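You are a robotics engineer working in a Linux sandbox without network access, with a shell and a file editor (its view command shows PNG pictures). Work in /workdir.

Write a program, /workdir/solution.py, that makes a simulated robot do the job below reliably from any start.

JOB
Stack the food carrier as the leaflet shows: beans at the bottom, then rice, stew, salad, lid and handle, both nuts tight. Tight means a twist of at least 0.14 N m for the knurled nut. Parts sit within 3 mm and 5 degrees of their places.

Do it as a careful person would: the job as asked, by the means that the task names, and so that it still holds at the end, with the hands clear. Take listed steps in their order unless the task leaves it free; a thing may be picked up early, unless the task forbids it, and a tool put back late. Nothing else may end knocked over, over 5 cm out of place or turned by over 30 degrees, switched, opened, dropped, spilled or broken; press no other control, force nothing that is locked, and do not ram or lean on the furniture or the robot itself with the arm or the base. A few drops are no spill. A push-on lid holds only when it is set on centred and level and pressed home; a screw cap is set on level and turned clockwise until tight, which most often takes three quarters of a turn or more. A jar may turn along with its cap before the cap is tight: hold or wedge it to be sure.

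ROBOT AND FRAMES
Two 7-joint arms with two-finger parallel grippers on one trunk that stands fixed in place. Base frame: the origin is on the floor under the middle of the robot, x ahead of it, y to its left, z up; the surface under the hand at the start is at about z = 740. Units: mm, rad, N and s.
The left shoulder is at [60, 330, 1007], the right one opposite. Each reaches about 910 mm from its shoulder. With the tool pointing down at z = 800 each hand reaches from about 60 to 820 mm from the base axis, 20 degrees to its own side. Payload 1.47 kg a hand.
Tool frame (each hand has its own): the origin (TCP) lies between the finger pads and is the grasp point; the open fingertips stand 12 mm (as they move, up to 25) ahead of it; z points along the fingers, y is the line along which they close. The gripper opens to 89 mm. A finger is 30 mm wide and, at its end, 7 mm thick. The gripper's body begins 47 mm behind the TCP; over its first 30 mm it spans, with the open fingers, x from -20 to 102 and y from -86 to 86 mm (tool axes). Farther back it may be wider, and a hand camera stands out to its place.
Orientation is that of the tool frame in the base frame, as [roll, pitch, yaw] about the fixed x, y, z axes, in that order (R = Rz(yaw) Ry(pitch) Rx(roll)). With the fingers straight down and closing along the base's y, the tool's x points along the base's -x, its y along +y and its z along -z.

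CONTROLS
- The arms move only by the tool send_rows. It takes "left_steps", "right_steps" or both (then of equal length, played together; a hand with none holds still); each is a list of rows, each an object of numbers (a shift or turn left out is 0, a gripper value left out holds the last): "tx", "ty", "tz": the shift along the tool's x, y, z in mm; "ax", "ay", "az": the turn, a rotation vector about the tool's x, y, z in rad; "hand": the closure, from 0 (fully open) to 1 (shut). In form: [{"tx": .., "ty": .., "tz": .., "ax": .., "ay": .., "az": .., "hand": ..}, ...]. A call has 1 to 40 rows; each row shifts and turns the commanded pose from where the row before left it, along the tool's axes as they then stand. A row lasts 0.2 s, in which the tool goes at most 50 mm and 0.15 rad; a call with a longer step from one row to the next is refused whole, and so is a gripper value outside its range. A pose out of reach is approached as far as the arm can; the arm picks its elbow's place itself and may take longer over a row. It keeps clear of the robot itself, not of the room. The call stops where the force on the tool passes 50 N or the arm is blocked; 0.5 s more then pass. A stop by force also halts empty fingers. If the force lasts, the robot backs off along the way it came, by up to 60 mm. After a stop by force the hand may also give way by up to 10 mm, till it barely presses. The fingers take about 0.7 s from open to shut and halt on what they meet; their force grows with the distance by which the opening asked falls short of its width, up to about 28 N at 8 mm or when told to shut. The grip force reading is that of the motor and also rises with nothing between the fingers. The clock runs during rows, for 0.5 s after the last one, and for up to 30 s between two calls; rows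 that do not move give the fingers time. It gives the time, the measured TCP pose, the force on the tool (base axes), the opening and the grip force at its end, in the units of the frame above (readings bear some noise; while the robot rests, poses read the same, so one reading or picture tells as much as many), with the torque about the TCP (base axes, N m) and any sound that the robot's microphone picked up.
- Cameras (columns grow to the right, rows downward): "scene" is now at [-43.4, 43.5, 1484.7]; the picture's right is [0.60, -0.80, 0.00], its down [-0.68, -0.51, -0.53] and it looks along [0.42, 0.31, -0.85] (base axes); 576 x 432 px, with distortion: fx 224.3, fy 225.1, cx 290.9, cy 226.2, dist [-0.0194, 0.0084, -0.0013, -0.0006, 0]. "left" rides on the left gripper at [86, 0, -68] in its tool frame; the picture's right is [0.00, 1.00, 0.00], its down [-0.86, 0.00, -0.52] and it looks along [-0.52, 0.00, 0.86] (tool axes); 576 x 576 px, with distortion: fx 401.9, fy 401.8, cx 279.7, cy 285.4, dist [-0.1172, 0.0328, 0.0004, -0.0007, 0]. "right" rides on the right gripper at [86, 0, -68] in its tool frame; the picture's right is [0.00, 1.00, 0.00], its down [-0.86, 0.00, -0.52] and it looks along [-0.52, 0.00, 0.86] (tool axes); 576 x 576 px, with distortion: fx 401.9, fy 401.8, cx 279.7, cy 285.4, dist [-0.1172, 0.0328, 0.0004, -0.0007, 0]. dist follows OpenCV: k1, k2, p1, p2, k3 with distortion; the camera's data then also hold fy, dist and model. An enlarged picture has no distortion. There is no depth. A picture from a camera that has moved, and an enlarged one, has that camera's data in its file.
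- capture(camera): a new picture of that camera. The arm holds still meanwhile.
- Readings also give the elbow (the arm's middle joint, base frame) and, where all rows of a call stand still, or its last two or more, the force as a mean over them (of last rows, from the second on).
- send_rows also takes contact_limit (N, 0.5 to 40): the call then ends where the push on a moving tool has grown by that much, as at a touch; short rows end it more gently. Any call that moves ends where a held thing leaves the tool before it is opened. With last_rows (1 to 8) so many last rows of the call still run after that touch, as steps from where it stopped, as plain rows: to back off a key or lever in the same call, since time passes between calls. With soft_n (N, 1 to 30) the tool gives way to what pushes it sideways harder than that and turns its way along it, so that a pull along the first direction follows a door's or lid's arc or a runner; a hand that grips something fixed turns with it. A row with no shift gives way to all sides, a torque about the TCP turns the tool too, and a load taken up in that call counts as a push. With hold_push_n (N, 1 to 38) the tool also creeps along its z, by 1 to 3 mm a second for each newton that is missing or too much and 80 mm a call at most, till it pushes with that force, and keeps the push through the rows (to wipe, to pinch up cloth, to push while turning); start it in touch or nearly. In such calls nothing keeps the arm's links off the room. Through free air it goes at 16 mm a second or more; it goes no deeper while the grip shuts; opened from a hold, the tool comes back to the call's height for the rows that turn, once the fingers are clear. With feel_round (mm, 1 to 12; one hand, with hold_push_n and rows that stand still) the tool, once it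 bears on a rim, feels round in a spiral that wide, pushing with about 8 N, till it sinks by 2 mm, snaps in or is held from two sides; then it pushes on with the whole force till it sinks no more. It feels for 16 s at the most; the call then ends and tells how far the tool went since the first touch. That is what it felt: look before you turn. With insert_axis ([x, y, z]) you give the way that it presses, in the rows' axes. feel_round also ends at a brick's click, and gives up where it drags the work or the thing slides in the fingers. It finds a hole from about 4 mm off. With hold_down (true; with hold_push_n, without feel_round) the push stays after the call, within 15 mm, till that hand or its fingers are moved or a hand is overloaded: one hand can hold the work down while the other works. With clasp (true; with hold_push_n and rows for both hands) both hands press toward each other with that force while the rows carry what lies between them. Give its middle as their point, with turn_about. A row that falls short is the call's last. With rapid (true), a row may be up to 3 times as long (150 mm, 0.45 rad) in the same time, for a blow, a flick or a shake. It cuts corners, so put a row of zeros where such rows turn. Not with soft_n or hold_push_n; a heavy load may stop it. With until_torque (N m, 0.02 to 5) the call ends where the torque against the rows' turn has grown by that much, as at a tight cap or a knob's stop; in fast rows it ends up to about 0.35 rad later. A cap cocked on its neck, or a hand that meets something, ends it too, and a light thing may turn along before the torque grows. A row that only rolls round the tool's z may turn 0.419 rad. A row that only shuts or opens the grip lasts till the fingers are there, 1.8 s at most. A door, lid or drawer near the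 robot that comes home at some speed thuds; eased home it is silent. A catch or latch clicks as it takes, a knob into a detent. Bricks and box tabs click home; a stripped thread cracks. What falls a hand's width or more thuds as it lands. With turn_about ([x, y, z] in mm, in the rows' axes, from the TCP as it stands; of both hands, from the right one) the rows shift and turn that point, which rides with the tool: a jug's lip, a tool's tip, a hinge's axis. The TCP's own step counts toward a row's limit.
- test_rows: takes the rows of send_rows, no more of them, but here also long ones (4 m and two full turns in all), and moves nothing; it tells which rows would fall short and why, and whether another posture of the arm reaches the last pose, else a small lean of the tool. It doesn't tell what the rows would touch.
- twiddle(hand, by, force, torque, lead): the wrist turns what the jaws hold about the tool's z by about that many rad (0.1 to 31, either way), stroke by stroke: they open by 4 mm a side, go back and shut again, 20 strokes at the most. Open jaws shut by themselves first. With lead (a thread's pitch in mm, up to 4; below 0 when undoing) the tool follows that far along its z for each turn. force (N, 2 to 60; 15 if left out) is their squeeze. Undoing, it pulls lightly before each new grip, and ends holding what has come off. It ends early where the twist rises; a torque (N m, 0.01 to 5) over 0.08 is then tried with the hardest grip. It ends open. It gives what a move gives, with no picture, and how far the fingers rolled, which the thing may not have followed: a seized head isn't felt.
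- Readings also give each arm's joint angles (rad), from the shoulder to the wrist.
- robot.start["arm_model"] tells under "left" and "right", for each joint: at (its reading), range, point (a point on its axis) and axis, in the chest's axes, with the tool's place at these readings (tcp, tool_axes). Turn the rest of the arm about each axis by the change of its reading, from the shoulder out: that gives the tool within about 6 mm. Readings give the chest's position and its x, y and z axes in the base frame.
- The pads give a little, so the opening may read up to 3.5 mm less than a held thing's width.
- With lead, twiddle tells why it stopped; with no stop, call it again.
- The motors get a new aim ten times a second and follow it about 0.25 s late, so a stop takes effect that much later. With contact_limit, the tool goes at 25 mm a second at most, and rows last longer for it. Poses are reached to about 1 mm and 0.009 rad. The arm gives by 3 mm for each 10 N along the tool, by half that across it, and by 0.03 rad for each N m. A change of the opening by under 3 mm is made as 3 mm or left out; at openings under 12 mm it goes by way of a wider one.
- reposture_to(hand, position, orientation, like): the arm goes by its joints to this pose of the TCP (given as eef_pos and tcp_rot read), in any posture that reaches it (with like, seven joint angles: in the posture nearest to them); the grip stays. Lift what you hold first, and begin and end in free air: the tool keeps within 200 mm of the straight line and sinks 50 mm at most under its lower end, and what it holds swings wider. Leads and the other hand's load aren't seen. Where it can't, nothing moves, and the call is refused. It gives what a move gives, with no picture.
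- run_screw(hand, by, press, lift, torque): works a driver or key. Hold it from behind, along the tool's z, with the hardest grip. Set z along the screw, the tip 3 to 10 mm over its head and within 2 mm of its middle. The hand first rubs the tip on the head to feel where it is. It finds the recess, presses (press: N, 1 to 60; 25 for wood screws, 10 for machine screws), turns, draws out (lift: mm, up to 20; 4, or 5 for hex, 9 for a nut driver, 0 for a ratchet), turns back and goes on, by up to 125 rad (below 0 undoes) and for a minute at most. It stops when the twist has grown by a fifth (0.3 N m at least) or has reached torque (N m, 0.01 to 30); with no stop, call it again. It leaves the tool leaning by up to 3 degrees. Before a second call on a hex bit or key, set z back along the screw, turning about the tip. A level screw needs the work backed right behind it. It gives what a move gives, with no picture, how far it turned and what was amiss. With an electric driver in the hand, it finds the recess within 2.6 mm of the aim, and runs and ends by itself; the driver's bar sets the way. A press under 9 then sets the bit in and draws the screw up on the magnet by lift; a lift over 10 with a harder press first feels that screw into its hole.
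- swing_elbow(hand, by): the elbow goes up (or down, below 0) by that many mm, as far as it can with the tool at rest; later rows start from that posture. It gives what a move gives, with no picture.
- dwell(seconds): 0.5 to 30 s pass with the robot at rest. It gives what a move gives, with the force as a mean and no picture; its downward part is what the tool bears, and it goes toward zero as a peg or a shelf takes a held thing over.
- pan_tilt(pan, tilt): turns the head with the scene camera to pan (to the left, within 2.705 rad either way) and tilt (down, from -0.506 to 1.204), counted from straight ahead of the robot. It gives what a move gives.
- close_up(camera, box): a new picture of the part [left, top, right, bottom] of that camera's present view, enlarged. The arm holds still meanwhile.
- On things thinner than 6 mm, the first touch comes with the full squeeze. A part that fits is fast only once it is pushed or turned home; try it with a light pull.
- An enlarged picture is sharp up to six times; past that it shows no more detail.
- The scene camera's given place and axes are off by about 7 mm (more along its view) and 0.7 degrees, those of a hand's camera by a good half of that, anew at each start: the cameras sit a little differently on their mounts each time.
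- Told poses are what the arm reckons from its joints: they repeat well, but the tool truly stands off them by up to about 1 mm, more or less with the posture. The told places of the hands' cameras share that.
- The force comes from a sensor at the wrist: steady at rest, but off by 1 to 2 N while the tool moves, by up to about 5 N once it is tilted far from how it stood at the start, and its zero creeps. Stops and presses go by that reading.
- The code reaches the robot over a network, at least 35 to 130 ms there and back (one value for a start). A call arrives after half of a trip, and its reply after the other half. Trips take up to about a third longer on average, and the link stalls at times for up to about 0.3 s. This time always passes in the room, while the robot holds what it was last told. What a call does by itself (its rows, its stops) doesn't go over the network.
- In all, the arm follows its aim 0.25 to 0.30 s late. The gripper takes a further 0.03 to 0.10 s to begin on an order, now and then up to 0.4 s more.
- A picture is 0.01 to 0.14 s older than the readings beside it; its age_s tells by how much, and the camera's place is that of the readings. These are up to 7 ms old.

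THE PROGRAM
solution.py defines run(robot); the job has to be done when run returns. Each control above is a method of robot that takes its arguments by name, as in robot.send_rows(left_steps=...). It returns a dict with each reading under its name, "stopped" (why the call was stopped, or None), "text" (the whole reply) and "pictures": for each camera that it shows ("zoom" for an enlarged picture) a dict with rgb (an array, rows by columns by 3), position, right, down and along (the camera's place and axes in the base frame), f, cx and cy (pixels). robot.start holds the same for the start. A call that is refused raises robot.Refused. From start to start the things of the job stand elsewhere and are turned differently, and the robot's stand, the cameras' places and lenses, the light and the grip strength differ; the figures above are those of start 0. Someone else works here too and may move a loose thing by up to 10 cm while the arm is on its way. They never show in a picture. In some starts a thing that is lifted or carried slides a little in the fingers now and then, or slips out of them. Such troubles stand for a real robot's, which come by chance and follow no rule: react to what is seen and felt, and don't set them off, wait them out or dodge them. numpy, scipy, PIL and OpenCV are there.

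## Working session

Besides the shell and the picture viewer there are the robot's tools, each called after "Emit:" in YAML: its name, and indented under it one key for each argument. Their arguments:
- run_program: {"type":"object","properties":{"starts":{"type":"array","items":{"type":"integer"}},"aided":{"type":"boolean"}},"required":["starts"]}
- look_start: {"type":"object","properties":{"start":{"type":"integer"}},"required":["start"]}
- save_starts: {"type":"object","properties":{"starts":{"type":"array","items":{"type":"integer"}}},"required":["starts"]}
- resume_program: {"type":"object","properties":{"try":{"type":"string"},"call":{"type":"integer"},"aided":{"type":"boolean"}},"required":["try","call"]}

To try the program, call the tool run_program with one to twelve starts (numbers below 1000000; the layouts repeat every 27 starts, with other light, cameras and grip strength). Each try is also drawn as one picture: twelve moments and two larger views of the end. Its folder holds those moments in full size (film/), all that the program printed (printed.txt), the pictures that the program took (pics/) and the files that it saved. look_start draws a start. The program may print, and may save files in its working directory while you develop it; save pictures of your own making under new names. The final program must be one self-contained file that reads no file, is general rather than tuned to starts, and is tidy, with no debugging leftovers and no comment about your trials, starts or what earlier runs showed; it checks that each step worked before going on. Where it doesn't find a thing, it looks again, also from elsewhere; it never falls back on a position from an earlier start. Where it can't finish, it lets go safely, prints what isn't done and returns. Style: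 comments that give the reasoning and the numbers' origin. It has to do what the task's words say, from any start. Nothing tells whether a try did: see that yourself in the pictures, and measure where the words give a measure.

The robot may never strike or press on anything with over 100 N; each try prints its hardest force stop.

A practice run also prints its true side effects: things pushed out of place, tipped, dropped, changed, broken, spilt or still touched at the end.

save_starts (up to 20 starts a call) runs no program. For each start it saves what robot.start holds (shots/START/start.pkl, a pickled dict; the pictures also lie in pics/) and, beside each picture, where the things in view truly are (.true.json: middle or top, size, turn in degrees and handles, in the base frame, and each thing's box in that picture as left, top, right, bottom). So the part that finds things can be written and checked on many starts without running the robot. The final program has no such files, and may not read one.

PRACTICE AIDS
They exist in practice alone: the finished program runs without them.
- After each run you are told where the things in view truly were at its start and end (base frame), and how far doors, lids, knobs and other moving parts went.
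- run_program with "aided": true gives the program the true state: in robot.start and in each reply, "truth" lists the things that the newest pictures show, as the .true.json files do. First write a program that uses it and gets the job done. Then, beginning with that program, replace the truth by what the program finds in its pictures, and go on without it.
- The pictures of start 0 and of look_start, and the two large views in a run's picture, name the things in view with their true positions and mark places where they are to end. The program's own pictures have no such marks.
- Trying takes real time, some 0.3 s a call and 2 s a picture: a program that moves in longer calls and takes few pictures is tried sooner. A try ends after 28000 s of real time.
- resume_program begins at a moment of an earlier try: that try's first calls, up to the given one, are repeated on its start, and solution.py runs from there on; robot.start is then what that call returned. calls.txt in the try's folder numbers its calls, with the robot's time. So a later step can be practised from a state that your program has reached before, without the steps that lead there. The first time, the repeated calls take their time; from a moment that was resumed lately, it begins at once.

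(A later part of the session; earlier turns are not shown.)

```bash
cd /workdir && cat src/p4.py
```

```text
# ---------------------------------------------------------------- the job
# Where each part's origin ends up, in the frame's frame, in the leaflet's order.
SEATS = {**{name: [0, 0, DISH_FLOOR + level * PAN_PITCH] for level, name in enumerate(PANS)},
         "lid": [0, 0, 166.0], "handle": [0, 0, 166.0 + KNOB_TOP],
         "nut 1": [ROD_X, 0, 166.0 + KNOB_TOP + STRAP_TOP],
         "nut 2": [-ROD_X, 0, 166.0 + KNOB_TOP + STRAP_TOP]}
ROUND = ("lid", "nut")
# The width that the fingers meet, and how far they open to get round it.
GRIPS = {**{name: (4.5, 27.0) for name in PANS},
         "lid": (2 * KNOB_RADIUS, 62.0), "handle": (2 * BAR_RADIUS, 36.0), "nut": (2 * NUT_RADIUS, 42.0)}
# Azimuth from the shoulder and distance of the views over the table; those
# after the first three are for things that these don't show.
OVERVIEWS = [(0.75, 580), (0.15, 580), (-0.45, 580), (-0.15, 430), (0.45, 430), (1.05, 500),
             (0.5, 700), (-0.2, 700), (-0.8, 600)]


class Job:
    def __init__(self, robot):
        self.robot, self.arm = robot, Arm(robot, "left")
        self.finder, self.ground = None, None
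        self.places = {}        # the loose things and the frame, in the base frame
        self.stack = {}         # the parts on the carrier, in the frame's frame
        self.held, self.in_hand = None, None      # a name, and its pose in the tool frame

    # ------------------------------------------------------------ keeping clear
    def obstacles(self, but):
        things = {**self.places, **{name: self.frame @ pose for name, pose in self.stack.items()
                                    if "frame" in self.places}}
        return np.vstack([np.zeros((0, 3))] + [pose.place(SKINS[kind(name)])
                                               for name, pose in things.items() if name not in but])

    def clearance(self, tools, opening=None, but=(), loaded=True):
        """How near hand and load come to the things round them, up to 40 mm."""
        points, least = self.obstacles(but), 40.0
        hand = hand_blocks(self.arm.opening if opening is None else opening)
        for tool in tools:
            near = tool.local(points[length(points - tool.place([0, 0, -100])) < 260])
            if len(near):
                least = min(least, *(block.gap(near) for block in hand))
                if self.held and loaded:
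                    near = self.in_hand.local(near)
                    least = min(least, *(block.gap(near) for block in BLOCKS[kind(self.held)]))
        return least

    def cruising_height(self):
        """The TCP's height at which fingers and load pass 14 mm over the carrier."""
        top = SEATS["handle"][2] + BAR_Z + BAR_RADIUS if "handle" in self.stack else ROD_TOP
        hang = self.in_hand.place(SKINS[kind(self.held)])[:, 2].max() if self.held else 0.0
        return TABLE + top + 14 + max(hang, 30.0)

    def travel(self, goal, opening=None, low=False):
        """Up, across and down, by a detour if the leaflet or the rods are in the way."""
        arm, cruise = self.arm, self.cruising_height()
        step = 24.0 if self.held else 42.0          # food is carried at 120 mm a second
        enough = min(20.0, self.clearance([arm.aim, goal], opening)) - 1.5
        best = (-1.0, None)
        for height, inward in [(TABLE, 0)] * low + [(cruise + higher, inward)
                                                    for inward in (0, 70, 140) for higher in (0, 70)]:
            corners = [arm.aim, *(arm.drawn_in(end.at_height(max(end.p[2], height)), inward)
                                  for end in (arm.aim, goal)), goal]
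            route = []
            for start, end in zip(corners, corners[1:]):
                if length(end.p - start.p) + length(end.R - start.R).sum() > 1e-6:
                    # A row at rest keeps the lagging arm from cutting the corner.
                    route += route[-1:] + arm.between(start, end, step)
            route = route or [goal]
            gap = self.clearance(route, opening)
            if gap > best[0] + 1:
                best = (gap, route)
            if gap >= enough:
                break
        if best[0] < min(enough, 4.0):
            raise Trouble("there is no free way")
        arm.run(best[1], opening)

    # ------------------------------------------------------------ seeing
    @property
    def frame(self):
        return self.places["frame"]

    def look(self):
        """A picture; it also tells how the load now lies in the fingers."""
        view = self.arm.look()
        if self.held:
            self.see_load(view)
            view.hide(view.tool @ self.in_hand, BLOCKS[kind(self.held)])
        return view

    def see_load(self, view):
        name = kind(self.held)
        if abs(self.arm.opening - GRIPS[name][0]) > 3.0:
            raise Trouble(f"the fingers have lost their hold on the {name}")
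        spread = np.array([1.5, 1.5, 1.5, 0.02, 0.02, 0.0 if name in ROUND else 0.02])
        best = None
        for wider in (1, 3, 6):                   # the wider ones are for a slide
            result = fit([view], OUTLINES[name], view.tool @ self.in_hand, wider * spread)
            if best is None or result.quality > best.quality + 0.03:
                best = result
            if best.good(0.8, 0.2):
                break
        if not best.good(0.6, 0.2):
            raise Trouble(f"the {name} doesn't lie in the fingers as it should")
        self.in_hand = view.tool.inverse() @ best.pose

    def overview(self, azimuth, radius):
        # Leaning by 0.54 rad, the hand's camera looks straight down, from 480 mm.
        self.travel(self.arm.posed(self.arm.at(azimuth, radius, TABLE + 380), lean=0.54), FULL_OPENING)
        return self.look()

    def missing(self):
        return [name for name in ("frame", *SEATS)
                if name not in self.places and name not in self.stack and name != self.held]

    def admit(self, found):
        """Enter new finds on the map, the best first, if their place is free."""
        for what, result in sorted(found, key=lambda find: -find[1].quality * find[1].seen ** 0.3):
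            names = [name for name in self.missing() if kind(name) == what]
            # Two parts' middles are at least their half widths apart.
            taken = any(apart(result.pose.p, pose.p)
                        < 0.8 * (BLOCKS[what][0].half[1] + BLOCKS[kind(other)][0].half[1])
                        for other, pose in self.places.items() if other != "leaflet")
            if names and not taken:
                self.places[names[0]] = result.pose.at_height(TABLE)

    def survey(self):
        """Find all things, and with their help the camera's true place."""
        arm = self.arm
        arm.go(arm.drawn_in(arm.aim.at_height(TABLE + 380)))
        views = [self.overview(*where) for where in OVERVIEWS[:3]]
        self.finder = Finder(views, arm.shoulder)
        self.admit([find for view in views for find in self.finder.find(view, OUTLINES)])
        for where in OVERVIEWS[3:]:
            if self.missing():
                views.append(self.overview(*where))
                self.admit(self.finder.find(views[-1], map(kind, self.missing())))
        if "frame" not in self.places:
            raise Trouble("the frame is nowhere to be seen")
        # The table is convex: all between the things that stand on it is table too.
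        self.ground = cv2.convexHull(np.float32([pose.p[:2] for pose in self.places.values()]))
        leaflet = self.finder.leaflet(views, self.frame)
        if leaflet:
            self.places["leaflet"] = leaflet
        over = self.frame.p - 30 * heading(arm.azimuth(self.frame.p)) + (ROD_TOP + 64) * UP
        for roll in (-2.0, 0.0, 2.0):
            self.travel(arm.drawn_in(arm.posed(over, roll)))
            views.append(self.look())
        parts = {name: pose for name, pose in self.places.items() if name != "leaflet"}
        for doubt in (1.0, 0.3):
            calibrate(arm.mount, views, parts, doubt)
        arm.mount.known = True
        self.places.update(parts)

    def top(self):
        """The carrier's topmost wide part, and its pose in the frame's frame."""
        names = [name for name in self.stack if kind(name) != "nut"]
        return (names[-1], self.stack[names[-1]]) if names else ("frame", Pose([0, 0, 0], np.eye(3)))

    def rods_outline(self, eye, sides=(1, -1)):
        pans = [name for name in self.stack if name in PANS]
        bare = (SEATS["nut 1"][2] + 1 if "handle" in self.stack else
                SEATS[pans[-1]][2] + EAR_TOP + 8 if pans else 15.0)
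        return np.vstack([rod_outline(eye, side, bare) for side in sides])

    def carrier_outline(self, eye):
        name, pose = self.top()
        if name == "frame":
            return frame_outline(eye)
        edges = [posed_outline(OUTLINES[name], pose, eye)]
        if name == "lid":         # it is round: the ears under it show the turn
            edges.append(posed_outline(lambda e: past_rim(PAN_EARS, e, PAN_HEIGHT),
                                       self.stack[PANS[-1]], eye))
        return np.vstack(edges)

    def refresh(self, view):
        """Check the map against a picture: things may have been moved or dropped."""
        before = self.places.get("frame")
        for name, pose in list(self.places.items()):
            if name == "leaflet":
                continue
            outline = self.carrier_outline if name == "frame" else OUTLINES[kind(name)]
            edges = Edges(view, outline, pose)
            if edges.count > 0.6 * edges.total and self.in_plain_sight(view, name):
                result = fit([view], outline, pose, flat_spread(3.0, 0.03 * (kind(name) not in ROUND)))
                if result.good(0.5):
                    self.places[name] = result.pose
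                else:
                    del self.places[name]
        loose = [kind(name) for name in self.missing() if name != "frame" or not self.stack]
        if loose:
            self.admit(self.finder.find(view, loose))
        if "frame" in self.missing() and self.stack:
            name, pose = self.top()
            for _, result in self.finder.find(view, [name], TABLE + pose.p[2]):
                guess = self.finder.turned(view, self.carrier_outline, standing(result.pose.p))
                self.places["frame"] = fit([view], self.carrier_outline, guess, flat_spread(2, 0.03)).pose
        if before and "frame" in self.places and abs(wrap(self.frame.yaw - before.yaw)) > np.pi / 2:
            self.places["frame"] = standing(self.frame.p, self.frame.yaw + np.pi)

    def in_plain_sight(self, view, name):
        """Seen from fairly straight above, and not past the carrier or the leaflet."""
        eye, point = view.camera.p, self.places[name].p
        if apart(eye, point) > 0.8 * (eye[2] - point[2]):
            return False
        if name == "frame":
            return True
        sight = np.linspace(point + 50 * UP, eye, 20)
        others = self.obstacles([other for other in self.places if other not in ("frame", "leaflet")])
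        return not len(others) or length(others[::3, None] - sight).min() > 30

    def search(self, name, last_seen=None):
        """Look where a thing was last, then all over the table."""
        near = [] if last_seen is None else [
            (self.arm.azimuth(last_seen), np.clip(apart(last_seen, self.arm.shoulder) - 90, 380, 700))]
        for where in near + OVERVIEWS:
            if name in self.places:
                return
            self.refresh(self.overview(*where))
        if name not in self.places:
            raise Trouble(f"the {kind(name)} is nowhere to be seen")

    def sight_rods(self, tool, sides):
        """Measure the rods from close by, with the wrist as it will be over them."""
        arm, views = self.arm, []
        height = self.cruising_height()
        for side in sorted(sides, key=lambda s: tool.local(self.frame.place([s * ROD_X, 0, 0]))[0]):
            tip = self.frame.place([side * ROD_X, 0, ROD_TOP])

            def merit(pose):
                sight = (pose @ self.in_hand).local(np.linspace(pose.place(CAMERA), tip, 30))
                free = min(block.gap(sight) for block in BLOCKS[kind(self.held)])
                return min(free, 9.0) + min(arm.slack(pose), 0.0)

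            # The tip is to lie nearly under the camera, where its height hardly counts.
            poses = [Pose(tip - tool.R @ [x, y, 0], tool.R).at_height(height)
                     for x, y in ((55, 0), (62, 32), (62, -32), (78, 35), (78, -35))]
            self.travel(arm.drawn_in(max(poses, key=merit)))
            views.append((side, self.look()))
        guess = self.frame
        result = fit([view for _, view in views], lambda eye: self.rods_outline(eye, sides), guess,
                     flat_spread(1.5, 0.015 * (len(sides) - 1), 0.5))
        for side, view in views:
            if not fit([view], lambda eye: self.rods_outline(eye, [side]), result.pose,
                       flat_spread(0.1)).good(0.45, 0.3):
                del self.places["frame"]
                raise Trouble("the rods aren't where they were")
        self.places["frame"] = result.pose

    # ------------------------------------------------------------ picking up
    def grasps(self, name):
        """The tool poses in which the part can be taken."""
        place = self.places[name]
        if name in PANS:
            # By the wall, 72 degrees from an ear: there the hand passes the rods
            # and its camera sees that ear.  The tips stay 1 mm over the food.
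            for ear in (0, np.pi):
                for side in (1, -1):
                    at = ear + side * np.radians(72)
                    point = 56.3 * heading(at) + (FOOD_TOP + 1 + finger_reach(27)) * UP
                    yield place @ Pose(point, turn_z(at - side * np.pi / 2) @ DOWN)
        elif name == "handle":
            # The bar is round, so the hand may lean over it, away from the carrier.
            for ear in (0, np.pi):
                for lean in (0.0, 0.2, -0.2, 0.4, -0.4):
                    yield place @ Pose(BAR_Z * UP, turn_z(ear) @ turn([lean, 0, 0]) @ DOWN).backed(7)
        else:
            floor = place.place([0, 0, LID_FACE + 1.2 if name == "lid" else 2.5])
            reach = finger_reach(GRIPS[kind(name)][0])
            for roll in (0.0, 0.8, -0.8, 1.6, -1.6):
                yield self.arm.posed(floor + reach * UP, roll)
            # Leaning outward, the hand reaches farther.  The fingertip, 30 mm
            # wide, then grips with its lower corner.
            for lean in np.arange(0.15, 1.0, 0.07):
                tool = self.arm.posed(floor, lean=lean)
                corner = tool.shifted(-tool.R @ [-15, 0, reach])
                yield corner.shifted(-max(1.0, 15 - 20 * lean) * heading(self.arm.azimuth(floor)))

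    def settings(self, name, in_hand):
        """The seats (in the frame's frame) that differ in the part's turn only."""
        if kind(name) not in ROUND:
            return [Pose(SEATS[name], turn_z(yaw)) for yaw in (0, np.pi)]
        point = np.array(SEATS[name], float)
        if name == "lid":
            point[:2] = self.stack[PANS[-1]].p[:2]
        outward = self.arm.azimuth(self.frame.place(point)) - self.frame.yaw
        return [Pose(point, turn_z(outward + roll - in_hand.inverse().yaw)) for roll in (0, 0.8, -0.8)]

    def ease(self, tools, opening, but):
        """How much room and reach these tool poses leave, in mm; below 0 if none."""
        slack = min(self.arm.slack(tool) for tool in tools)
        roll = max(abs(self.arm.attitude(tool)[0]) for tool in tools)
        if slack < 0 or roll > Arm.ROLL:
            return -1.0
        gap = self.clearance(tools, opening, but, loaded=False)
        return min(gap, 25.0) + min(slack, 30.0) / 4 + (Arm.ROLL - roll) if gap > 3 else -1.0

    def best_setting(self, name, in_hand):
        """The seat that is easiest for this grip, and its ease."""
        best = (-1.0, None)
        for seat in self.settings(name, in_hand):
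            low = self.frame @ seat @ in_hand.inverse()
            high = low.raised(ROD_TOP + 8 - seat.p[2])
            tools = [low.raised(by) for by in np.linspace(0, high.p[2] - low.p[2], 6)]
            if kind(name) not in ROUND:           # the look at the other rod
                tools.append(high.shifted(-high.R @ [125, 0, 0] + 0.4 * (self.frame.p - high.p) * [1, 1, 0]))
            ease = self.ease(tools, GRIPS[kind(name)][0 if kind(name) == "nut" else 1],
                             [name, *self.stack])
            if ease > best[0] and low.tilt < (0.5 if name == "handle" else 0.12):
                best = (ease, seat)
        return best

    def best_grasp(self, name):
        """The grasp that suits both ends of the way; failing that, its start."""
        def merit(tool):
            ease = self.ease([tool, self.arm.drawn_in(tool.backed(40))], GRIPS[kind(name)][1], [name])
            if ease < 0:
                return -np.inf
            onward = self.best_setting(name, tool.inverse() @ self.places[name])[0]
            return ease - 30 * tool.tilt + (onward if onward >= 0 else -100)

        tool = max(self.grasps(name), key=merit)
        if merit(tool) == -np.inf:
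            raise Trouble(f"the {kind(name)} is out of the hand's reach")
        return self.places[name].inverse() @ tool

    def pick(self, name):
        arm, (width, opening) = self.arm, GRIPS[kind(name)]
        grasp, expected = self.best_grasp(name), self.places[name]
        over = (expected @ grasp).backed(40).at_height(self.cruising_height())
        self.travel(arm.drawn_in(over), opening)
        high = self.look()
        self.refresh(high)
        if name not in self.places or apart(self.places[name].p, expected.p) > 15:
            raise Trouble(f"the {kind(name)} isn't where it was")
        # From just above, where the fingers are still clear of it, look once more.
        self.travel(arm.drawn_in((self.places[name] @ grasp).backed(40)), low=True)
        spread = flat_spread(2.5, 0.03 * (kind(name) not in ROUND), 0.7)
        result = fit([self.look()], OUTLINES[kind(name)], self.places[name], spread)
        if not result.good(0.6, 0.25):
            del self.places[name]
            raise Trouble(f"the {kind(name)} isn't where it was")
        tool = result.pose @ grasp
        arm.go(arm.drawn_in(tool.backed(30)), 10.0)
        if arm.feel(tool, 5.0, 4.0) and tool.local(arm.pose.p)[2] < -4:
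            del self.places[name]
            raise Trouble(f"the fingers met something on their way to the {kind(name)}")
        arm.follow([arm.aim])
        arm.grip(0.0)
        self.held, self.in_hand = name, grasp.inverse()
        del self.places[name]
        arm.go(arm.drawn_in(arm.aim.raised(16)), 5.0)
        self.look()

    # ------------------------------------------------------------ putting down
    def let_go(self):
        """Open, and draw the fingers straight back out of the way."""
        arm, name = self.arm, self.held
        self.held = None
        arm.grip(GRIPS[kind(name)][1])
        arm.go(arm.drawn_in(arm.aim.backed(34)), 12.0)

    def set_down(self):
        """Stand the load on a free spot where the upright hand can take it anew."""
        arm, name = self.arm, self.held
        part = arm.aim @ self.in_hand
        spots = [arm.at(azimuth, radius, TABLE) for azimuth in np.arange(-0.8, 1.2, 0.06)
                 for radius in range(400, 661, 40)]
        spots = [spot for spot in spots if cv2.pointPolygonTest(self.ground, spot[:2].tolist(), False) > 0]
        best = (-1.0, None)
        for spot in sorted(spots, key=lambda spot: apart(spot, part.p)):
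            # Ears across the arm's direction leave the choice of either side.
            across = arm.azimuth(spot) + np.pi / 2
            yaws = [part.yaw + arm.azimuth(spot) - arm.azimuth(part.p)] if kind(name) in ROUND else [
                across, across + np.pi]
            for yaw in yaws:
                tool = standing(spot, yaw) @ self.in_hand.inverse()
                gap = self.clearance([tool, tool.raised(60)], GRIPS[kind(name)][1])
                if arm.can_take(tool.raised(40)) and gap > best[0]:
                    best = (gap, tool)
            if best[0] >= 40:
                break
        if best[0] < 5:
            raise Trouble("there is no free spot on the table")
        self.travel(best[1].raised(16), low=True)
        arm.feel(best[1].raised(-3), 2.0, 4.0)
        part = arm.pose @ self.in_hand
        self.let_go()
        self.places[name] = standing(part.p, part.yaw)

    def line_up(self, seat, height):
        """Bring the load over its seat, its underside at this height in the frame."""
        arm, name = self.arm, kind(self.held)
        target = self.frame @ seat.at_height(height)
        marks = [[0, 0, 0]] if name in ROUND else [[side * ROD_X, 0, HOLE_Z[name]] for side in (1, -1)]
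        self.travel(target @ self.in_hand.inverse())
        for _ in range(4):
            self.look()
            miss = apart((arm.aim @ self.in_hand).place(marks), target.place(marks)).max()
            if miss < 0.5:
                return
            arm.go(target @ self.in_hand.inverse(), 3.0)
        if miss > 1.5:
            raise Trouble(f"the {name} won't line up")

    def lower(self, height, step, force):
        """Feel the load down to this height in the frame; tells how far it is short."""
        arm = self.arm
        arm.feel(arm.aim.raised(self.frame.p[2] + height - (arm.aim @ self.in_hand).p[2]), step, force)
        return (arm.pose @ self.in_hand).p[2] - self.frame.p[2] - height

    def put_on(self, name):
        """Set the load on the carrier."""
        arm = self.arm
        seat = self.best_setting(name, self.in_hand)[1]
        sides = [np.sign(seat.p[0])] if kind(name) == "nut" else [1, -1]
        self.sight_rods(self.frame @ seat @ self.in_hand.inverse(), sides)
        if name == "lid":
            self.line_up(seat, seat.p[2] + 12)
        else:
            # Holes 4 mm over the tips, then slowly over them: a miss shows as a
            # touch before it can cock the part in the fingers (at about 4 N).
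            entry = ROD_TOP - HOLE_Z[kind(name)]
            self.line_up(seat, entry + 4)
            if self.lower(entry - 5, 1.0, 3.0) > 2.0:
                arm.go(arm.aim.raised(12), 4.0)
                raise Trouble(f"the {kind(name)} missed the rods")
            if kind(name) == "nut":
                return
            if entry - 5 > seat.p[2] + 10:
                self.lower(seat.p[2] + 10, 5.0, 6.0)
        short = self.lower(seat.p[2] - 2, 1.2, 6.0) - 2
        if short > 2.5:
            arm.go(arm.aim.raised(ROD_TOP + 8 - seat.p[2] - short), 8.0)
            raise Trouble(f"the {kind(name)} sticks {short:.0f} mm over its seat")

    def draw_nearer(self):
        """With a pan still in the grip, slide the carrier in till a nut can be set on either rod."""
        arm = self.arm
        tools = [arm.posed(self.frame.place([side * ROD_X, 0, ROD_TOP + 46])) for side in (1, -1)]
        need = max(length(arm.drawn_in(tool).p - tool.p) for tool in tools)
        if need > 0:
            shift = -(need + 3) * heading(arm.azimuth(self.frame.p))
            arm.go(arm.aim.shifted(shift), 2.0)
            self.places["frame"] = self.frame.shifted(shift)

    def inspect(self, name):
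        """Look whether the part sits on the carrier; enter it there or on the map."""
        arm = self.arm
        over = arm.aim.shifted((self.frame.p - arm.aim.p) * [1, 1, 0] - 25 * arm.aim.R[:, 0])
        self.travel(arm.drawn_in(over.at_height(self.cruising_height() + 15)))
        arm.grip(FULL_OPENING)
        view = self.look()
        turns = 0.05 * (kind(name) not in ROUND)
        part = fit([view], OUTLINES[kind(name)], self.frame @ Pose(SEATS[name], np.eye(3)),
                   np.array([3.0, 3.0, 3.0, 0.03, 0.03, turns]))
        if not part.good(0.6):
            return False
        guess = self.frame if name == "lid" else standing(part.pose.p, part.pose.yaw)
        self.stack[name] = guess.inverse() @ part.pose
        rods = fit([view], self.rods_outline, guess, flat_spread(1.2, 0.012, 0.7))
        pose = self.stack.pop(name) if not rods.good(0.45) else rods.pose.inverse() @ part.pose
        # The task allows 3 mm and 5 degrees; half a mm is left for the measurement.
        if not rods.good(0.45) or length(pose.p - SEATS[name]) > 2.5 or pose.tilt > 0.06:
            self.stack.pop(name, None)
            self.places[name] = part.pose
            return False
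        self.places["frame"], self.stack[name] = rods.pose, pose
        return True

    # ------------------------------------------------------------ the nuts
    def screw(self, name):
        arm = self.arm
        self.let_go()
        self.stack[name] = Pose(SEATS[name], np.eye(3))
        return True

    # ------------------------------------------------------------ the whole
    def attempt(self, name):
        """One go at bringing a part from wherever it is to its seat."""
        if not self.held:
            self.search("frame")
            self.search(name, self.last_seen)
            self.last_seen = self.places[name].p
            self.pick(name)
        if "frame" not in self.places or self.best_setting(name, self.in_hand)[1] is None:
            self.set_down()
            return False
        self.put_on(name)
        if kind(name) == "nut":
            return self.screw(name)
        if name in PANS:
            self.draw_nearer()
        self.let_go()
        return self.inspect(name)

    def assemble(self, name):
        self.last_seen = None
        for _ in range(8):
            try:
                if self.attempt(name):
                    return True
            except Trouble as trouble:
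                print(f"{name}: {trouble}")
                if self.held and self.arm.opening < GRIPS[kind(name)][0] - 2.0:
                    self.last_seen, self.held = self.arm.pose.p, None
        return False


def run(robot):
    other = Arm(robot, "right")
    other.go(other.posed(other.at(0.1, 280, TABLE + 360), other.attitude(other.aim)[0]), 45.0)
    job = Job(robot)
    job.survey()
    for name in SEATS:
        if not job.assemble(name):
            break
```

```bash
cd /workdir && cat src/p2.py
```

```text
# ---------------------------------------------------------------- pictures
class Mount:
    """Where a hand's camera sits on its tool.

    The told place is off by some mm and tenths of a degree, anew each time;
    `error` is that offset in the camera's axes, found by calibrate().
    """

    def __init__(self):
        self.told, self.error, self.known = [], np.zeros(6), False

    def note(self, tool, camera):
        self.told.append(tool.inverse() @ camera)

    def on_tool(self):
        """The told mount; a mean, as the TCP's readings bear some noise."""
        turns = Rotation.from_matrix([m.R for m in self.told]).mean()
        return Pose(np.median([m.p for m in self.told], axis=0), turns.as_matrix())


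class View:
    """One picture of a hand's camera with all that is known about it."""

    def __init__(self, picture, mount, tool, opening):
        self.rgb = picture["rgb"].astype(np.float32)
        self.lens = [picture["f"], picture.get("fy", picture["f"]), picture["cx"], picture["cy"]]
        self.distortion = picture.get("dist", np.zeros(5))
        # In an enlarged picture an edge is some pixels wide; all pixel
        # measures grow with it.  500 px is a little over the plain focal length.
        self.grain = max(1.0, np.sqrt(picture["f"] / 500))
        self.smooth = cv2.GaussianBlur(self.rgb, (0, 0), 0.7 * self.grain)
        axes = np.array([picture["right"], picture["down"], picture["along"]]).T
        self.told = Pose(picture["position"], Rotation.from_matrix(axes).as_matrix())
        self.mount = mount
        mount.note(tool, self.told)
        # The camera's place is steadier than the TCP's reading.
        self.tool = self.told @ mount.on_tool().inverse()
        self.free = np.ones(self.rgb.shape[:2], np.uint8)
        self.hide(self.tool, finger_blocks(opening, 1.0 if mount.known else 6.0))

    @property
    def camera(self):
        error = self.mount.error
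        return self.told @ Pose(error[:3], turn(error[3:]))

    def project(self, points):
        seen = self.camera.local(points)
        depth = np.maximum(seen[..., 2], 1.0)
        # Far outside the picture the lens's formula folds back; stay short of it.
        x, y = (np.clip(seen[..., i] / depth, -1.5, 1.5) for i in (0, 1))
        k1, k2, p1, p2 = self.distortion[:4]
        r2 = x * x + y * y
        gain = 1 + k1 * r2 + k2 * r2 * r2
        fx, fy, cx, cy = self.lens
        return np.stack([fx * (x * gain + 2 * p1 * x * y + p2 * (r2 + 2 * x * x)) + cx,
                         fy * (y * gain + p1 * (r2 + 2 * y * y) + 2 * p2 * x * y) + cy], -1)

    def hide(self, pose, blocks):
        """Leave out the pixels that a solid covers, and a seam round them."""
        for block in blocks:
            hull = cv2.convexHull(self.project(pose.place(block.skin())).round().astype(np.int32))
            cv2.fillConvexPoly(self.free, hull, 0)
            cv2.polylines(self.free, [hull], True, 0, 3)

    def shows(self, pixels):
        u, v = (np.round(pixels[..., i]).astype(int) for i in (0, 1))
        rows, columns = self.free.shape
        inside = (u >= 3) & (v >= 3) & (u < columns - 3) & (v < rows - 3)
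        return inside & (self.free[np.clip(v, 0, rows - 1), np.clip(u, 0, columns - 1)] > 0)

    def sample(self, pixels):
        pixels = pixels.astype(np.float32)
        return cv2.remap(self.smooth, pixels[..., 0], pixels[..., 1], cv2.INTER_LINEAR,
                         borderMode=cv2.BORDER_REPLICATE)

    def colours(self, points):
        """The colours at those of the points that the picture shows."""
        pixels = self.project(points)
        pixels = pixels[self.shows(pixels)]
        return self.sample(pixels[None])[0] if len(pixels) else np.zeros((0, 3))

    def ray(self, pixel):
        fx, fy, cx, cy = self.lens
        flat = cv2.undistortPoints(np.array([[pixel]], float), np.array(
            [[fx, 0, cx], [0, fy, cy], [0, 0, 1]]), np.array(self.distortion, float))
        return self.camera.R @ np.append(flat.ravel(), 1.0)

    def on_level(self, pixel, z):
        ray, eye = self.ray(pixel), self.camera.p
        return eye + ray * (z - eye[2]) / min(ray[2], -1e-3)


# ---------------------------------------------------------------- edge fitting
FAINTEST_EDGE = 3.0     # grey levels per pixel; the pictures' grain stays below


class Edges:
    """What a picture shows across an outline, within `reach` pixels of it."""

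    def __init__(self, view, outline, pose, spread=None, reach=3.0):
        edges = outline(pose.local(view.camera.p))
        self.view, self.total = view, len(edges)
        edges = edges[view.shows(view.project(pose.place(edges[:, 0])))]
        self.points = pose.place(edges[:, 0])
        self.count = len(edges)
        if not self.count:
            return
        pixels = view.project(self.points)
        along = view.project(self.points + 0.2 * edges[:, 1] @ pose.R.T) - pixels
        along *= view.grain / np.maximum(length(along), 1e-9)[:, None]
        across = along[:, ::-1] * [1, -1]
        # By how many grains each point moves across its edge per mm of shift ...
        self.by_shift = np.stack([((view.project(self.points + 0.2 * axis) - pixels) * across).sum(1)
                                  for axis in np.eye(3)], 1) / (0.2 * view.grain ** 2)
        # ... and so per step of the whole pose.
        self.by_step = self.about(pose.p)
        if spread is not None:
            reach += min(40.0, np.percentile(length(self.by_step * spread), 90) * 2.2)
        reach = np.ceil(reach)
        self.offsets = np.arange(-reach, reach + 0.1, 0.5)
        ladder = np.arange(-reach - 1, reach + 1.1, 0.5)
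        across_line = pixels[:, None] + ladder[:, None] * across[:, None]
        profile = sum(view.sample(across_line + k * along[:, None]) for k in (-1.3, 0, 1.3)) / 3
        slope = length(profile[:, 2:] - profile[:, :-2])
        before, here, after = slope[:, :-2], slope[:, 1:-1], slope[:, 2:]
        peak = (here >= before) & (here > after) & (here > FAINTEST_EDGE)
        # Strong edges count little more than clear ones: a glint is no better.
        self.strength = peak * here / (here + 2 * FAINTEST_EDGE)
        self.exact = self.offsets + 0.25 * (before - after) / np.minimum(
            before - 2 * here + after, -1e-6)

    def about(self, centre):
        return np.hstack([self.by_shift, np.cross(self.points - centre, self.by_shift)])

    def support(self, steps, blur):
        """How well each of these steps would lay the outline on edges."""
        tent = np.clip(1 - abs(self.offsets[:, None] - self.offsets) / (2 * blur), 0, 1)
        near = (self.strength[:, None, :] * tent).max(2)
        near -= near.mean(1, keepdims=True)       # clutter fits everywhere: no merit
        index = np.round((steps @ self.by_step.T - self.offsets[0]) * 2).astype(int)
        return near[np.arange(self.count), np.clip(index, 0, len(self.offsets) - 1)].sum(1)

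    def nearest(self, width):
        """Each point's distance to its likeliest edge, and the weight of that."""
        merit = self.strength * np.exp(-0.5 * (self.offsets / width) ** 2)
        rows, best = np.arange(self.count), merit.argmax(1)
        found = merit[rows, best] > 0.01
        miss = np.where(found, self.exact[rows, best], 0.0)
        return miss, found * self.strength[rows, best] / (1 + (2 * miss / width) ** 2)


class Fit:
    """A fitted pose; `quality` is the share of its visible outline that lies on
    edges, `seen` the share of the outline that is visible."""

    def __init__(self, pose, quality, seen):
        self.pose, self.quality, self.seen = pose, quality, seen

    def good(self, quality=0.55, seen=0.45):
        return self.quality >= quality and self.seen >= seen


def flat_spread(shift, yaw=0.0, rise=0.0):
    """The doubt about a thing that stands level."""
    return np.array([shift, shift, rise, 0.0, 0.0, yaw])


def fit(views, outline, guess, spread):
    """The pose near `guess` at which the outline lies on the pictures' edges.

    `spread` is the guess's standard deviation along and about the base's axes.
    A shrinking random search finds the right edges among their neighbours,
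    then least squares settle on them.
    """
    def gather(pose, **how):
        every = [Edges(view, outline, pose, **how) for view in views]
        return [e for e in every if e.count], sum(e.total for e in every)

    dice = np.random.default_rng(0)
    pose, gone = guess, np.zeros(6)
    for share in (1.0, 0.35):
        edges, _ = gather(pose, spread=share * spread)
        if not edges:
            return Fit(guess, 0.0, 0.0)
        pull = 0.01 * sum(e.count for e in edges) / np.maximum(spread, 1e-9) ** 2
        scale = max(np.median(length(e.by_step * share * spread)) for e in edges)
        best = np.zeros((1, 6))
        for narrow in (1.0, 0.4, 0.15):
            steps = dice.normal(size=(1200, 6)) * share * narrow * spread
            steps = np.vstack([best, steps + best[np.arange(1200) % len(best)]])
            blur = float(np.clip(0.25 * narrow * scale, 0.75, 3.0))
            merit = sum(e.support(steps, blur) for e in edges) - (steps + gone) ** 2 @ pull / 2
            best = steps[np.argsort(-merit)[:8]]
        pose, gone = pose.nudged(best[0]), gone + best[0]
    loose = spread > 0
    for width in (2.0, 1.4, 1.0, 1.0):
        edges, total = gather(pose, reach=2 * width + 1)
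        if not edges:
            return Fit(guess, 0.0, 0.0)
        miss, weight = np.hstack([e.nearest(width) for e in edges])
        slopes = np.vstack([e.by_step for e in edges])[:, loose]
        # Neighbouring points err alike, so each counts as 1.5 px, not as its 0.3.
        pull = (1.5 / spread[loose]) ** 2
        step = np.zeros(6)
        step[loose] = np.linalg.solve(slopes.T * weight @ slopes + np.diag(pull),
                                      slopes.T @ (weight * miss) - pull * gone[loose])
        pose, gone = pose.nudged(step), gone + step
    return Fit(pose, float(np.mean((weight > 0) & (abs(miss) < 1.0))), len(miss) / total)


def calibrate(mount, views, poses, doubt):
    """Find the camera's mount error together with the parts' places.

    The parts stood still in all the views.  Views with the wrist rolled
    differently pin the offset across the tool; the parts' known sizes and the
    table's height pin the rest.  `doubt` is the share of the error still left.
    """
    names = sorted(poses)
    size, sightings = 6 + 3 * len(names), []
    for view in views:
        for index, name in enumerate(names):
            outline, pose = OUTLINES[kind(name)], poses[name]
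            edges = Edges(view, outline, pose)
            if edges.count < 0.5 * edges.total:
                continue
            # Each picture picks its own edges first, lest all settle on wrong ones.
            seen = fit([view], outline, pose, doubt * np.array([5, 5, 4, 0.007, 0.007, 0.02]))
            if not seen.good(0.65):
                continue
            edges = Edges(view, outline, seen.pose)
            miss, weight = edges.nearest(1.0)
            miss -= edges.by_step @ [*(pose.p - seen.pose.p), *turn_vector(pose.R @ seen.pose.R.T)]
            camera, slopes = view.camera, np.zeros((edges.count, size))
            moved = -edges.about(camera.p)
            slopes[:, :3], slopes[:, 3:6] = moved[:, :3] @ camera.R, moved[:, 3:] @ camera.R
            slopes[:, 6 + 3 * index:9 + 3 * index] = edges.by_step[:, [0, 1, 5]]
            sightings.append((slopes, miss, weight))
    # The task gives the mount as good to about 4 mm and 0.4 degrees.
    pull = (1.5 / np.array([4.0] * 3 + [0.007] * 3 + [30.0, 30.0, 0.3] * len(names))) ** 2
    step = np.zeros(size)
    for tolerance in (10.0, 2.0, 1.0, 0.7):      # px; sightings that disagree fade out
        normal, right = np.diag(pull), -pull * np.append(mount.error, np.zeros(size - 6))
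        for slopes, miss, weight in sightings:
            discord = np.average((miss - slopes @ step) ** 2, weights=weight)
            trusted = slopes.T * weight / (1 + discord / tolerance ** 2) ** 2
            normal, right = normal + trusted @ slopes, right + trusted @ miss
        step = np.linalg.solve(normal, right)
    mount.error = mount.error + step[:6]
    for name, (x, y, yaw) in zip(names, step[6:].reshape(-1, 3)):
        poses[name] = poses[name].nudged(np.array([x, y, 0, 0, 0, yaw]))


# ---------------------------------------------------------------- finding parts
def tint(rgb):
    """Red and blue against green, as logarithms: shade doesn't change them."""
    logs = np.log(np.asarray(rgb, np.float32) + 6)
    return logs[..., [0, 2]] - logs[..., 1:2]


def is_red(rgb):
    return tint(rgb)[..., 0] > 0.5


def is_leafy(rgb):
    return (tint(rgb)[..., 1] < -0.5) & (tint(rgb)[..., 0] < -0.1)


def disc_points(pose, z, inner, outer):
    """Points all over a level ring on a part."""
    return pose.place(np.vstack([arc([0, 0, z], r, 40)[:, 0] for r in np.linspace(inner, outer, 5)]))


class Plan:
    """A picture redrawn from straight above, as if all lay `rise` above `base`."""

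    STEP = 2.0      # mm per cell

    def __init__(self, view, base, rise):
        self.base, z = base, base + rise
        eye, ahead = view.camera.p, view.camera.R[:, 2]
        height = eye[2] - z
        centre = eye + ahead * height * 0.8
        half = min(450.0, 1.1 * height + 60)
        axis = np.arange(-half, half, self.STEP)
        x, y = np.meshgrid(centre[0] + axis, centre[1] + axis, indexing="ij")
        self.points = np.stack([x, y, np.full_like(x, z)], -1)
        pixels = view.project(self.points)
        self.valid = cv2.erode(view.shows(pixels).astype(np.uint8), np.ones((3, 3))) > 0
        # Blur the picture by as much as it shrinks, lest thin rims fall between cells.
        shrink = view.lens[0] * self.STEP / height
        blurred = cv2.GaussianBlur(view.rgb, (0, 0), max(0.6, 0.4 * shrink))
        self.rgb = cv2.remap(blurred, *np.moveaxis(pixels.astype(np.float32), -1, 0), cv2.INTER_LINEAR)
        gx, gy = (cv2.Sobel(self.rgb, -1, i, 1 - i, scale=0.125) for i in (0, 1))
        # Edge directions as doubled angles, so that dark to light and light to
        # dark count alike; their length is near 1 for any clear edge.
        xx, yy, xy = (gx * gx).sum(2), (gy * gy).sum(2), (gx * gy).sum(2)
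        gain = (self.valid / (xx + yy + 30)).astype(np.float32)
        self.grain = [cv2.GaussianBlur(c * gain, (0, 0), 0.6) for c in (xx - yy, 2 * xy)]

    def match(self, edges, yaw):
        """How well the flat outline, so turned, fits at each cell: up to 1."""
        points, tangents = (edges[:, i] @ turn_z(yaw).T for i in (0, 1))
        cells = np.round(points[:, :2] / self.STEP).astype(int)
        half = abs(cells).max()
        doubled = 2 * np.arctan2(tangents[:, 1], tangents[:, 0]) + np.pi
        total = 0
        for grain, weight in zip(self.grain, (np.cos(doubled), np.sin(doubled))):
            kernel = np.zeros((2 * half + 1,) * 2, np.float32)
            np.add.at(kernel, tuple((cells + half).T), weight / len(cells))
            total = total + cv2.filter2D(grain, -1, kernel, borderType=cv2.BORDER_CONSTANT)
        return total

    def best_places(self, edges, yaws, least, count):
        """The best few places and turns for an outline, 40 mm apart or more."""
        matches = np.array([self.match(edges, yaw) for yaw in yaws])
        best, places = matches.max(0), []
        while len(places) < count and best.max() > least:
            cell = np.unravel_index(best.argmax(), best.shape)
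            yaw = yaws[matches[(slice(None), *cell)].argmax()]
            places.append(standing(self.points[cell], yaw, self.base))
            best[apart(self.points, self.points[cell]) < 40] = 0
        return places


class Finder:
    """Finds the parts that stand on the table, anywhere in a picture."""

    def __init__(self, views, shoulder):
        # The table fills most of the band that the arm works in.
        band = np.array([shoulder * [1, 1, 0] + r * heading(a) + TABLE * UP
                         for r in range(450, 700, 10) for a in np.arange(-0.5, 0.9, 0.02)])
        colours = np.vstack([view.colours(band) for view in views])
        self.brightness = np.median(colours.mean(1))
        tints = tint(colours)
        self.table = np.median(tints, axis=0)
        for _ in range(3):
            self.table = np.median(tints[length(tints - self.table) < 0.15], axis=0)

    def is_table(self, rgb):
        # Bare steel lies about 0.35 from the table's tint: draw the line halfway.
        return length(tint(rgb) - self.table) < 0.17

    def surroundings(self, view, pose, radius):
        """The share of table round a place, and the table's brightness there."""
        ring = view.colours(disc_points(pose, 0, radius, radius + 25))
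        table = self.is_table(ring)
        if not table.any():
            return 0.0, 1.0
        return table.mean(), np.percentile(ring[table].mean(1), 70)

    def contents(self, view, pose):
        """Which pan this is, by its food."""
        food = view.colours(disc_points(pose, 0.5 * (FOOD_TOP + PAN_HEIGHT), 8, 36))
        around, brightness = self.surroundings(view, pose, 70)
        if len(food) < 60 or around < 0.25:
            return None
        grey = food.mean(1)
        if is_red(food).mean() > 0.5:
            return "stew"
        if is_leafy(food).mean() > 0.5:
            return "salad"
        if np.median(grey) < 0.55 * brightness:
            return "beans"
        # Grains make rice speckled; the dish and the lid are smooth.
        speckle = np.median(abs(np.diff(grey))) / np.median(grey)
        return "rice" if speckle > 0.025 and self.is_table(food).mean() < 0.3 else None

    def is_what_it_seems(self, view, name, pose):
        """Whether the colours inside a fitted outline are that part's."""
        if name in PANS:
            return self.contents(view, pose) == name
        around, brightness = self.surroundings(view, pose, 18 if name == "nut" else 66)
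        if name == "nut":
            face = view.colours(disc_points(pose, NUT_TOP, 6, 10))
            return around > 0.4 and len(face) > 100 and is_red(face).mean() > 0.8
        if name == "handle":
            dark = view.colours(pose.place(line([-30, 0, BAR_Z], [30, 0, BAR_Z], 30)[:, 0]))
            light = view.colours(pose.place(np.vstack(
                [line([s * 45, 0, STRAP_TOP], [s * 64, 0, STRAP_TOP], 15)[:, 0] for s in (1, -1)])))
        else:
            dark = view.colours(disc_points(pose, KNOB_TOP if name == "lid" else DISH_FLOOR, 3, 14))
            light = view.colours(disc_points(pose, LID_EDGE, 38, 48))
        if min(len(dark), len(light)) < 10 or around < 0.25 or self.is_table(light).mean() > 0.5:
            return False
        black_middle = np.median(dark) < 0.7 * np.median(light)
        if name == "frame":
            return not black_middle and np.median(light) > 0.55 * brightness
        return black_middle and not is_red(light).any()

    def turned(self, view, outline, pose):
        """A round part's pose, turned to where its ears show best."""
        def merit(yaw):
            edges = Edges(view, outline, standing(pose.p, yaw, pose.p[2]))
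            return edges.nearest(2.0)[1].sum() if edges.count else 0.0
        return standing(pose.p, max(np.arange(0, np.pi, 0.05), key=merit), pose.p[2])

    def guesses(self, view, wanted, base):
        """Rough places of things that might be the wanted parts."""
        # Until the mount is known the height is doubtful too.
        rise = 0.5 if view.mount.known else 4.0
        centred = flat_spread(3.0, rise=rise)
        if wanted & set(PANS):
            ring = arc([0, 0, 0], RIM_OUT - 1, 120)
            for pose in Plan(view, base, PAN_HEIGHT).best_places(ring, [0.0], 0.2, 7):
                name = self.contents(view, pose)
                if name in wanted:
                    pose = fit([view], lambda eye: rim(PAN_HEIGHT), pose, centred).pose
                    yield name, self.turned(view, pan_outline, pose)
        if wanted & {"frame", "lid", "handle"}:
            plan = Plan(view, base, LID_EDGE)
            for pose in plan.best_places(arc([0, 0, 0], RIM_OUT + 0.7, 120), [0.0], 0.2, 7):
                if "lid" in wanted and self.is_what_it_seems(view, "lid", pose):
                    yield "lid", pose
                elif "frame" in wanted and self.is_what_it_seems(view, "frame", pose):
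                    pose = fit([view], lambda eye: rim(DISH_RIM), pose, centred).pose
                    yield "frame", self.turned(view, dish_outline, pose)
            if "handle" in wanted:
                strap = tabs(0, 85.6, 13.1, 12.3, 0, 16)
                for pose in plan.best_places(strap, np.arange(0, np.pi, 0.07), 0.25, 5):
                    if self.is_what_it_seems(view, "handle", pose):
                        yield "handle", pose
        if "nut" in wanted:
            red = (is_red(view.smooth) & (view.free > 0)).astype(np.uint8)
            _, _, stats, middles = cv2.connectedComponentsWithStats(red)
            for area, middle in zip(stats[1:, cv2.CC_STAT_AREA], middles[1:]):
                place = view.on_level(middle, base + 0.6 * NUT_TOP)
                radius = view.lens[0] * NUT_RADIUS / max(view.camera.local(place)[2], 1.0)
                if 0.55 < area / (np.pi * radius ** 2) < 1.8:
                    yield "nut", standing(place, z=base)

    def find(self, view, wanted, base=TABLE):
        """The wanted kinds of parts that the picture shows, as (kind, Fit)."""
        found = []
        for name, pose in self.guesses(view, set(wanted), base):
            rise = 0.0 if view.mount.known else 4.0
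            spread = flat_spread(2.5, 0.0 if name in ("lid", "nut") else 0.04, rise)
            result = fit([view], OUTLINES[name], pose, spread)
            if result.good(0.65) and self.is_what_it_seems(view, name, result.pose):
                found.append((name, result))
        return found



    def leaflet(self, views, frame):
        """The middle of the leaflet's foot, its x pointing behind it; or None.

        It only has to be kept clear of, so a few mm will do: a random search
        for the pose with paper just inside its edges and table just outside.
        """
        def seam(inset):
            up = LEAFLET_RIDGE / length(LEAFLET_RIDGE)
            side = np.array([0, LEAFLET_SIDE - inset, 0])
            return np.vstack([line(inset * up - side, inset * up + side, 12)[:, 0]] + [
                line(s * side, s * side + 150 * up, 4)[:, 0] for s in (1, -1)])

        insets = np.array([-45, -20, -6, 6, 20, 45])
        points, signs = np.vstack([seam(inset) for inset in insets]), np.repeat(np.sign(insets), 20)
        papers = [view.free * np.where(self.is_table(view.smooth), -1, view.smooth.mean(2)
                                       > 1.3 * self.brightness) for view in views]

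        def merits(poses):
            spots = np.array([standing(pose, pose[2]).place(points) for pose in poses])
            total = np.zeros(spots.shape[:2])
            for view, paper in zip(views, papers):
                pixels = view.project(spots)
                u, v = np.moveaxis(np.clip(pixels, 0, len(paper) - 1).astype(int), -1, 0)
                total += view.shows(pixels) * paper[v, u] * signs
            return np.clip(total, -1, 1).mean(1)

        dice, best = np.random.default_rng(0), np.array([[frame.p[0] + 120, frame.p[1], 0.0]])
        for narrow in (1.0, 0.3, 0.1, 0.03):
            poses = best[np.arange(1500) % len(best)] + narrow * dice.normal(size=(1500, 3)) * [90, 130, 0.3]
            best = poses[np.argsort(-merits(poses))[:10]]
        return standing(best[0], best[0, 2]) if merits(best[:1])[0] > 0.45 else None
```

```bash
cd /workdir && cat dev/hook.py && cat build.sh && cat mont.py && ls runs | tail -20 && cat dev/lib.py
```

```text
# ======== DEV HOOK (not in the final file)
import pickle as _pk, sys as _sys, time as _time, traceback as _tb, builtins as _bi
np.set_printoptions(suppress=True,precision=2,linewidth=200)
_LOG=open('log.txt','w',buffering=1); _S=dict(n=0,clock=0,truth={},job=None,ov=0)
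def _log(*a): _bi.print(f"[{_S['n']:3d} {_S['clock']:5.0f}]",*a,file=_LOG)
def print(*a): _log('PRINT',*a); _bi.print(f"[{_S['n']}]",*a)
_NM={'black bean pan':'beans','white rice pan':'rice','red stew pan':'stew','green salad pan':'salad','carrier frame':'frame','carrier lid':'lid','carrying handle':'handle','knurled nut':'nut'}
class _Spy:
    def __init__(s,r): s._r=r; s.start=r.start; s.Refused=r.Refused
    def __getattr__(s,k):
        f=getattr(s._r,k)
        def g(**a):
            o=f(**a); _S['n']+=1; _S['clock']=o.get('clock',_S['clock'])
            if k in('capture','close_up'):
                if 'truth' in o: _log('   truth',' '.join(f"{_NM[t['name']]}({t['centre'][0]:.0f},{t['centre'][1]:.0f},{t['foot_top_z'][0]:.0f},y{t['yaw']:.0f},t{t['tilt']:.0f})" for t in o['truth'] if t['name'] in _NM))
            else:
                rows=a.get('left_steps',[]); e={x:y for x,y in a.items() if 'steps' not in x}
                _log(k,len(rows),e or '',o['left_eef_pos'],'J7',o['left_joint angles'][6],'F',o['left_force'],'M',o['left_moment'],'w',o['left_grip_width'],(o['stopped'] or '')[:90])
            return o
        return g
_fit=fit
def fit(views,outline,guess,spread):
    r=_fit(views,outline,guess,spread); fr=_sys._getframe(1); who=fr.f_code.co_name
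    if who not in('guesses','find','calibrate'):
        nm=fr.f_locals.get('name',''); d=r.pose.p-guess.p
        _log(f'   fit {who} {nm} q{r.quality:.2f} s{r.seen:.2f} at',r.pose.p.round(1),f'yaw{np.degrees(r.pose.yaw):.1f} tilt{np.degrees(r.pose.tilt):.1f} d',d.round(1),np.degrees(turn_vector(r.pose.R@guess.R.T)).round(1),f"ov{_S['ov']}")
        if who!='refresh' or r.quality<.6:
            ims=[]
            for v in views:
                im=np.ascontiguousarray(v.rgb[...,::-1].astype(np.uint8)); px=v.project(r.pose.place(outline(r.pose.local(v.camera.p))[:,0]))
                for (a,b),ok in zip(px,v.shows(px)):
                    if 0<=a<575 and 0<=b<575: im[int(round(b)),int(round(a))]=(0,255,255) if ok else (255,0,255)
                ims.append(im)
            cv2.imwrite(f"ov{_S['ov']}.jpg",np.hstack(ims),[1,92])
        _S['ov']+=1
    return r
def _trace(name):
    f=getattr(Job,name)
    def g(s,*a,**k):
        _S['job']=s; _log('>>',name,*[x for x in a if isinstance(x,(str,float,int))])
        if name=='assemble': _pk.dump(_state(s),open(f"state_{a[0].replace(' ','')}.pkl",'wb'))
        o=f(s,*a,**k)
        if name=='survey': _log('mount',s.arm.mount.error[:3],s.arm.mount.error[3:]*1000,{k:v.p[:2].round().tolist() for k,v in s.places.items()})
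        if name in('lower','inspect','assemble','best_grasp'): _log('<<',name,o if not isinstance(o,Pose) else (o.p,o.tilt))
        if name=='inspect' and a[0] in s.stack: _log('   rel',s.stack[a[0]].p-SEATS[a[0]],np.degrees(s.stack[a[0]].tilt))
        return o
    setattr(Job,name,g)
def _state(s):
    P=lambda d:{k:(v.p,v.R) for k,v in d.items()}; m=s.arm.mount.on_tool()
    return dict(n=_S['n'],places=P(s.places),stack=P(s.stack),err=s.arm.mount.error,told=(m.p,m.R),finder=s.finder.__dict__,ground=s.ground)
def _restore(robot,path):
    d=_pk.load(open(path,'rb')); st=dict(robot.start)
    if 'arm_model' not in st: st['arm_model']=_pk.load(open('/workdir/shots/0/start.pkl','rb'))['arm_model']
    st.update(robot.dwell(seconds=.5)); robot.start=st
    j=Job(robot); P=lambda d:{k:Pose(*v) for k,v in d.items()}
    j.places,j.stack,j.ground=P(d['places']),P(d['stack']),d['ground']; m=j.arm.mount; m.error,m.known,m.told=d['err'],True,[Pose(*d['told'])]*20
    j.finder=Finder.__new__(Finder); j.finder.__dict__.update(d['finder']); _S['n']=d['n']+1
    return j
for _n in ('survey','search','pick','set_down','put_on','sight_rods','line_up','lower','inspect','screw','assemble','let_go','best_grasp','draw_nearer'):
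    if hasattr(Job,_n): _trace(_n)
_run=run
def run(robot):
    try: _run(_Spy(robot))
    except Exception: _log(_tb.format_exc()); raise
#!/bin/sh
# build.sh [extra files]: solution.py = src + extras
cd /workdir; cat src/p1.py src/p2.py src/p3.py src/p4.py "$@" > solution.py; cd /tmp && python3 -c "import sys; sys.path.insert(0,'/workdir'); sys.dont_write_bytecode=True; import solution"; wc -l /workdir/solution.py
import sys,cv2,numpy as np
def mont(files,out,cols,scale=1.0):
    ims=[cv2.imread(f) for f in files]
    h=max(i.shape[0] for i in ims); w=max(i.shape[1] for i in ims)
    rows=(len(ims)+cols-1)//cols
    M=np.zeros((rows*h,cols*w,3),np.uint8)
    for k,i in enumerate(ims):
        M[k//cols*h:k//cols*h+i.shape[0],k%cols*w:k%cols*w+i.shape[1]]=i
    if scale!=1: M=cv2.resize(M,None,fx=scale,fy=scale,interpolation=cv2.INTER_AREA)
    cv2.imwrite(out,M)
if __name__=='__main__':
    mont(sys.argv[4:],sys.argv[1],int(sys.argv[2]),float(sys.argv[3]))
004_start1
005_start1
006_start1
007_start1
008_start1
009_start0
009_start12
009_start24
010_start0
010_start1
010_start10
010_start11
010_start2
010_start3
010_start4
010_start5
010_start6
010_start7
010_start8
010_start9
import sys,pickle,time,glob,os; sys.path.insert(0,'/workdir')
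exec(''.join(open(f).read() for f in sorted(glob.glob('/workdir/src/p*.py'))))
np.set_printoptions(suppress=True,precision=2,linewidth=170)
NM={'black bean pan':'beans','white rice pan':'rice','red stew pan':'stew','green salad pan':'salad','carrier frame':'frame','carrier lid':'lid','carrying handle':'handle','knurled nut':'nut','food carrier leaflet':'leaflet'}
def tpose(t):
    n=NM[t['name']]; P=standing(t['centre'],np.radians(t['yaw'])+(np.pi/2 if n=='leaflet' else 0),t['foot_top_z'][0]); return P.shifted(-96.5*P.R[:,0]) if n=='leaflet' else P
def survey(s,run='010'):
    d=pickle.load(open(f'/workdir/runs/{run}_start{s}/survey.pkl','rb')); m=Mount()
    V=[View(x['pic'],m,Pose(x['p'],x['R']),x['opening']) for x in d['shots']]
    return m,V,[t for t in d['truth'] if t['name'] in NM],d['shoulder']
def draw(view,items,scale=1):
    im=cv2.resize(view.rgb[...,::-1].astype(np.uint8),None,fx=scale,fy=scale,interpolation=cv2.INTER_CUBIC)
    for ol,pose in items:
        px=view.project(pose.place(ol(pose.local(view.camera.p))[:,0]))
        for (u,v),ok in zip(px,view.shows(px)):
            if abs(u)<2000 and abs(v)<2000: cv2.circle(im,(int((u+.5)*scale),int((v+.5)*scale)),1,(0,255,255) if ok else (255,0,255),-1)
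    return im
def sheet(ims,cols,name='/workdir/pics/m.png'):
    ims=list(ims)+[ims[0]*0]*(-len(ims)%cols)
    cv2.imwrite(name,np.vstack([np.hstack(ims[i:i+cols]) for i in range(0,len(ims),cols)]))
def pmap(f,xs):
    from multiprocessing import Pool
    cv2.setNumThreads(1)
    with Pool(2) as p:
        for o in p.imap(f,xs): print(o)
```

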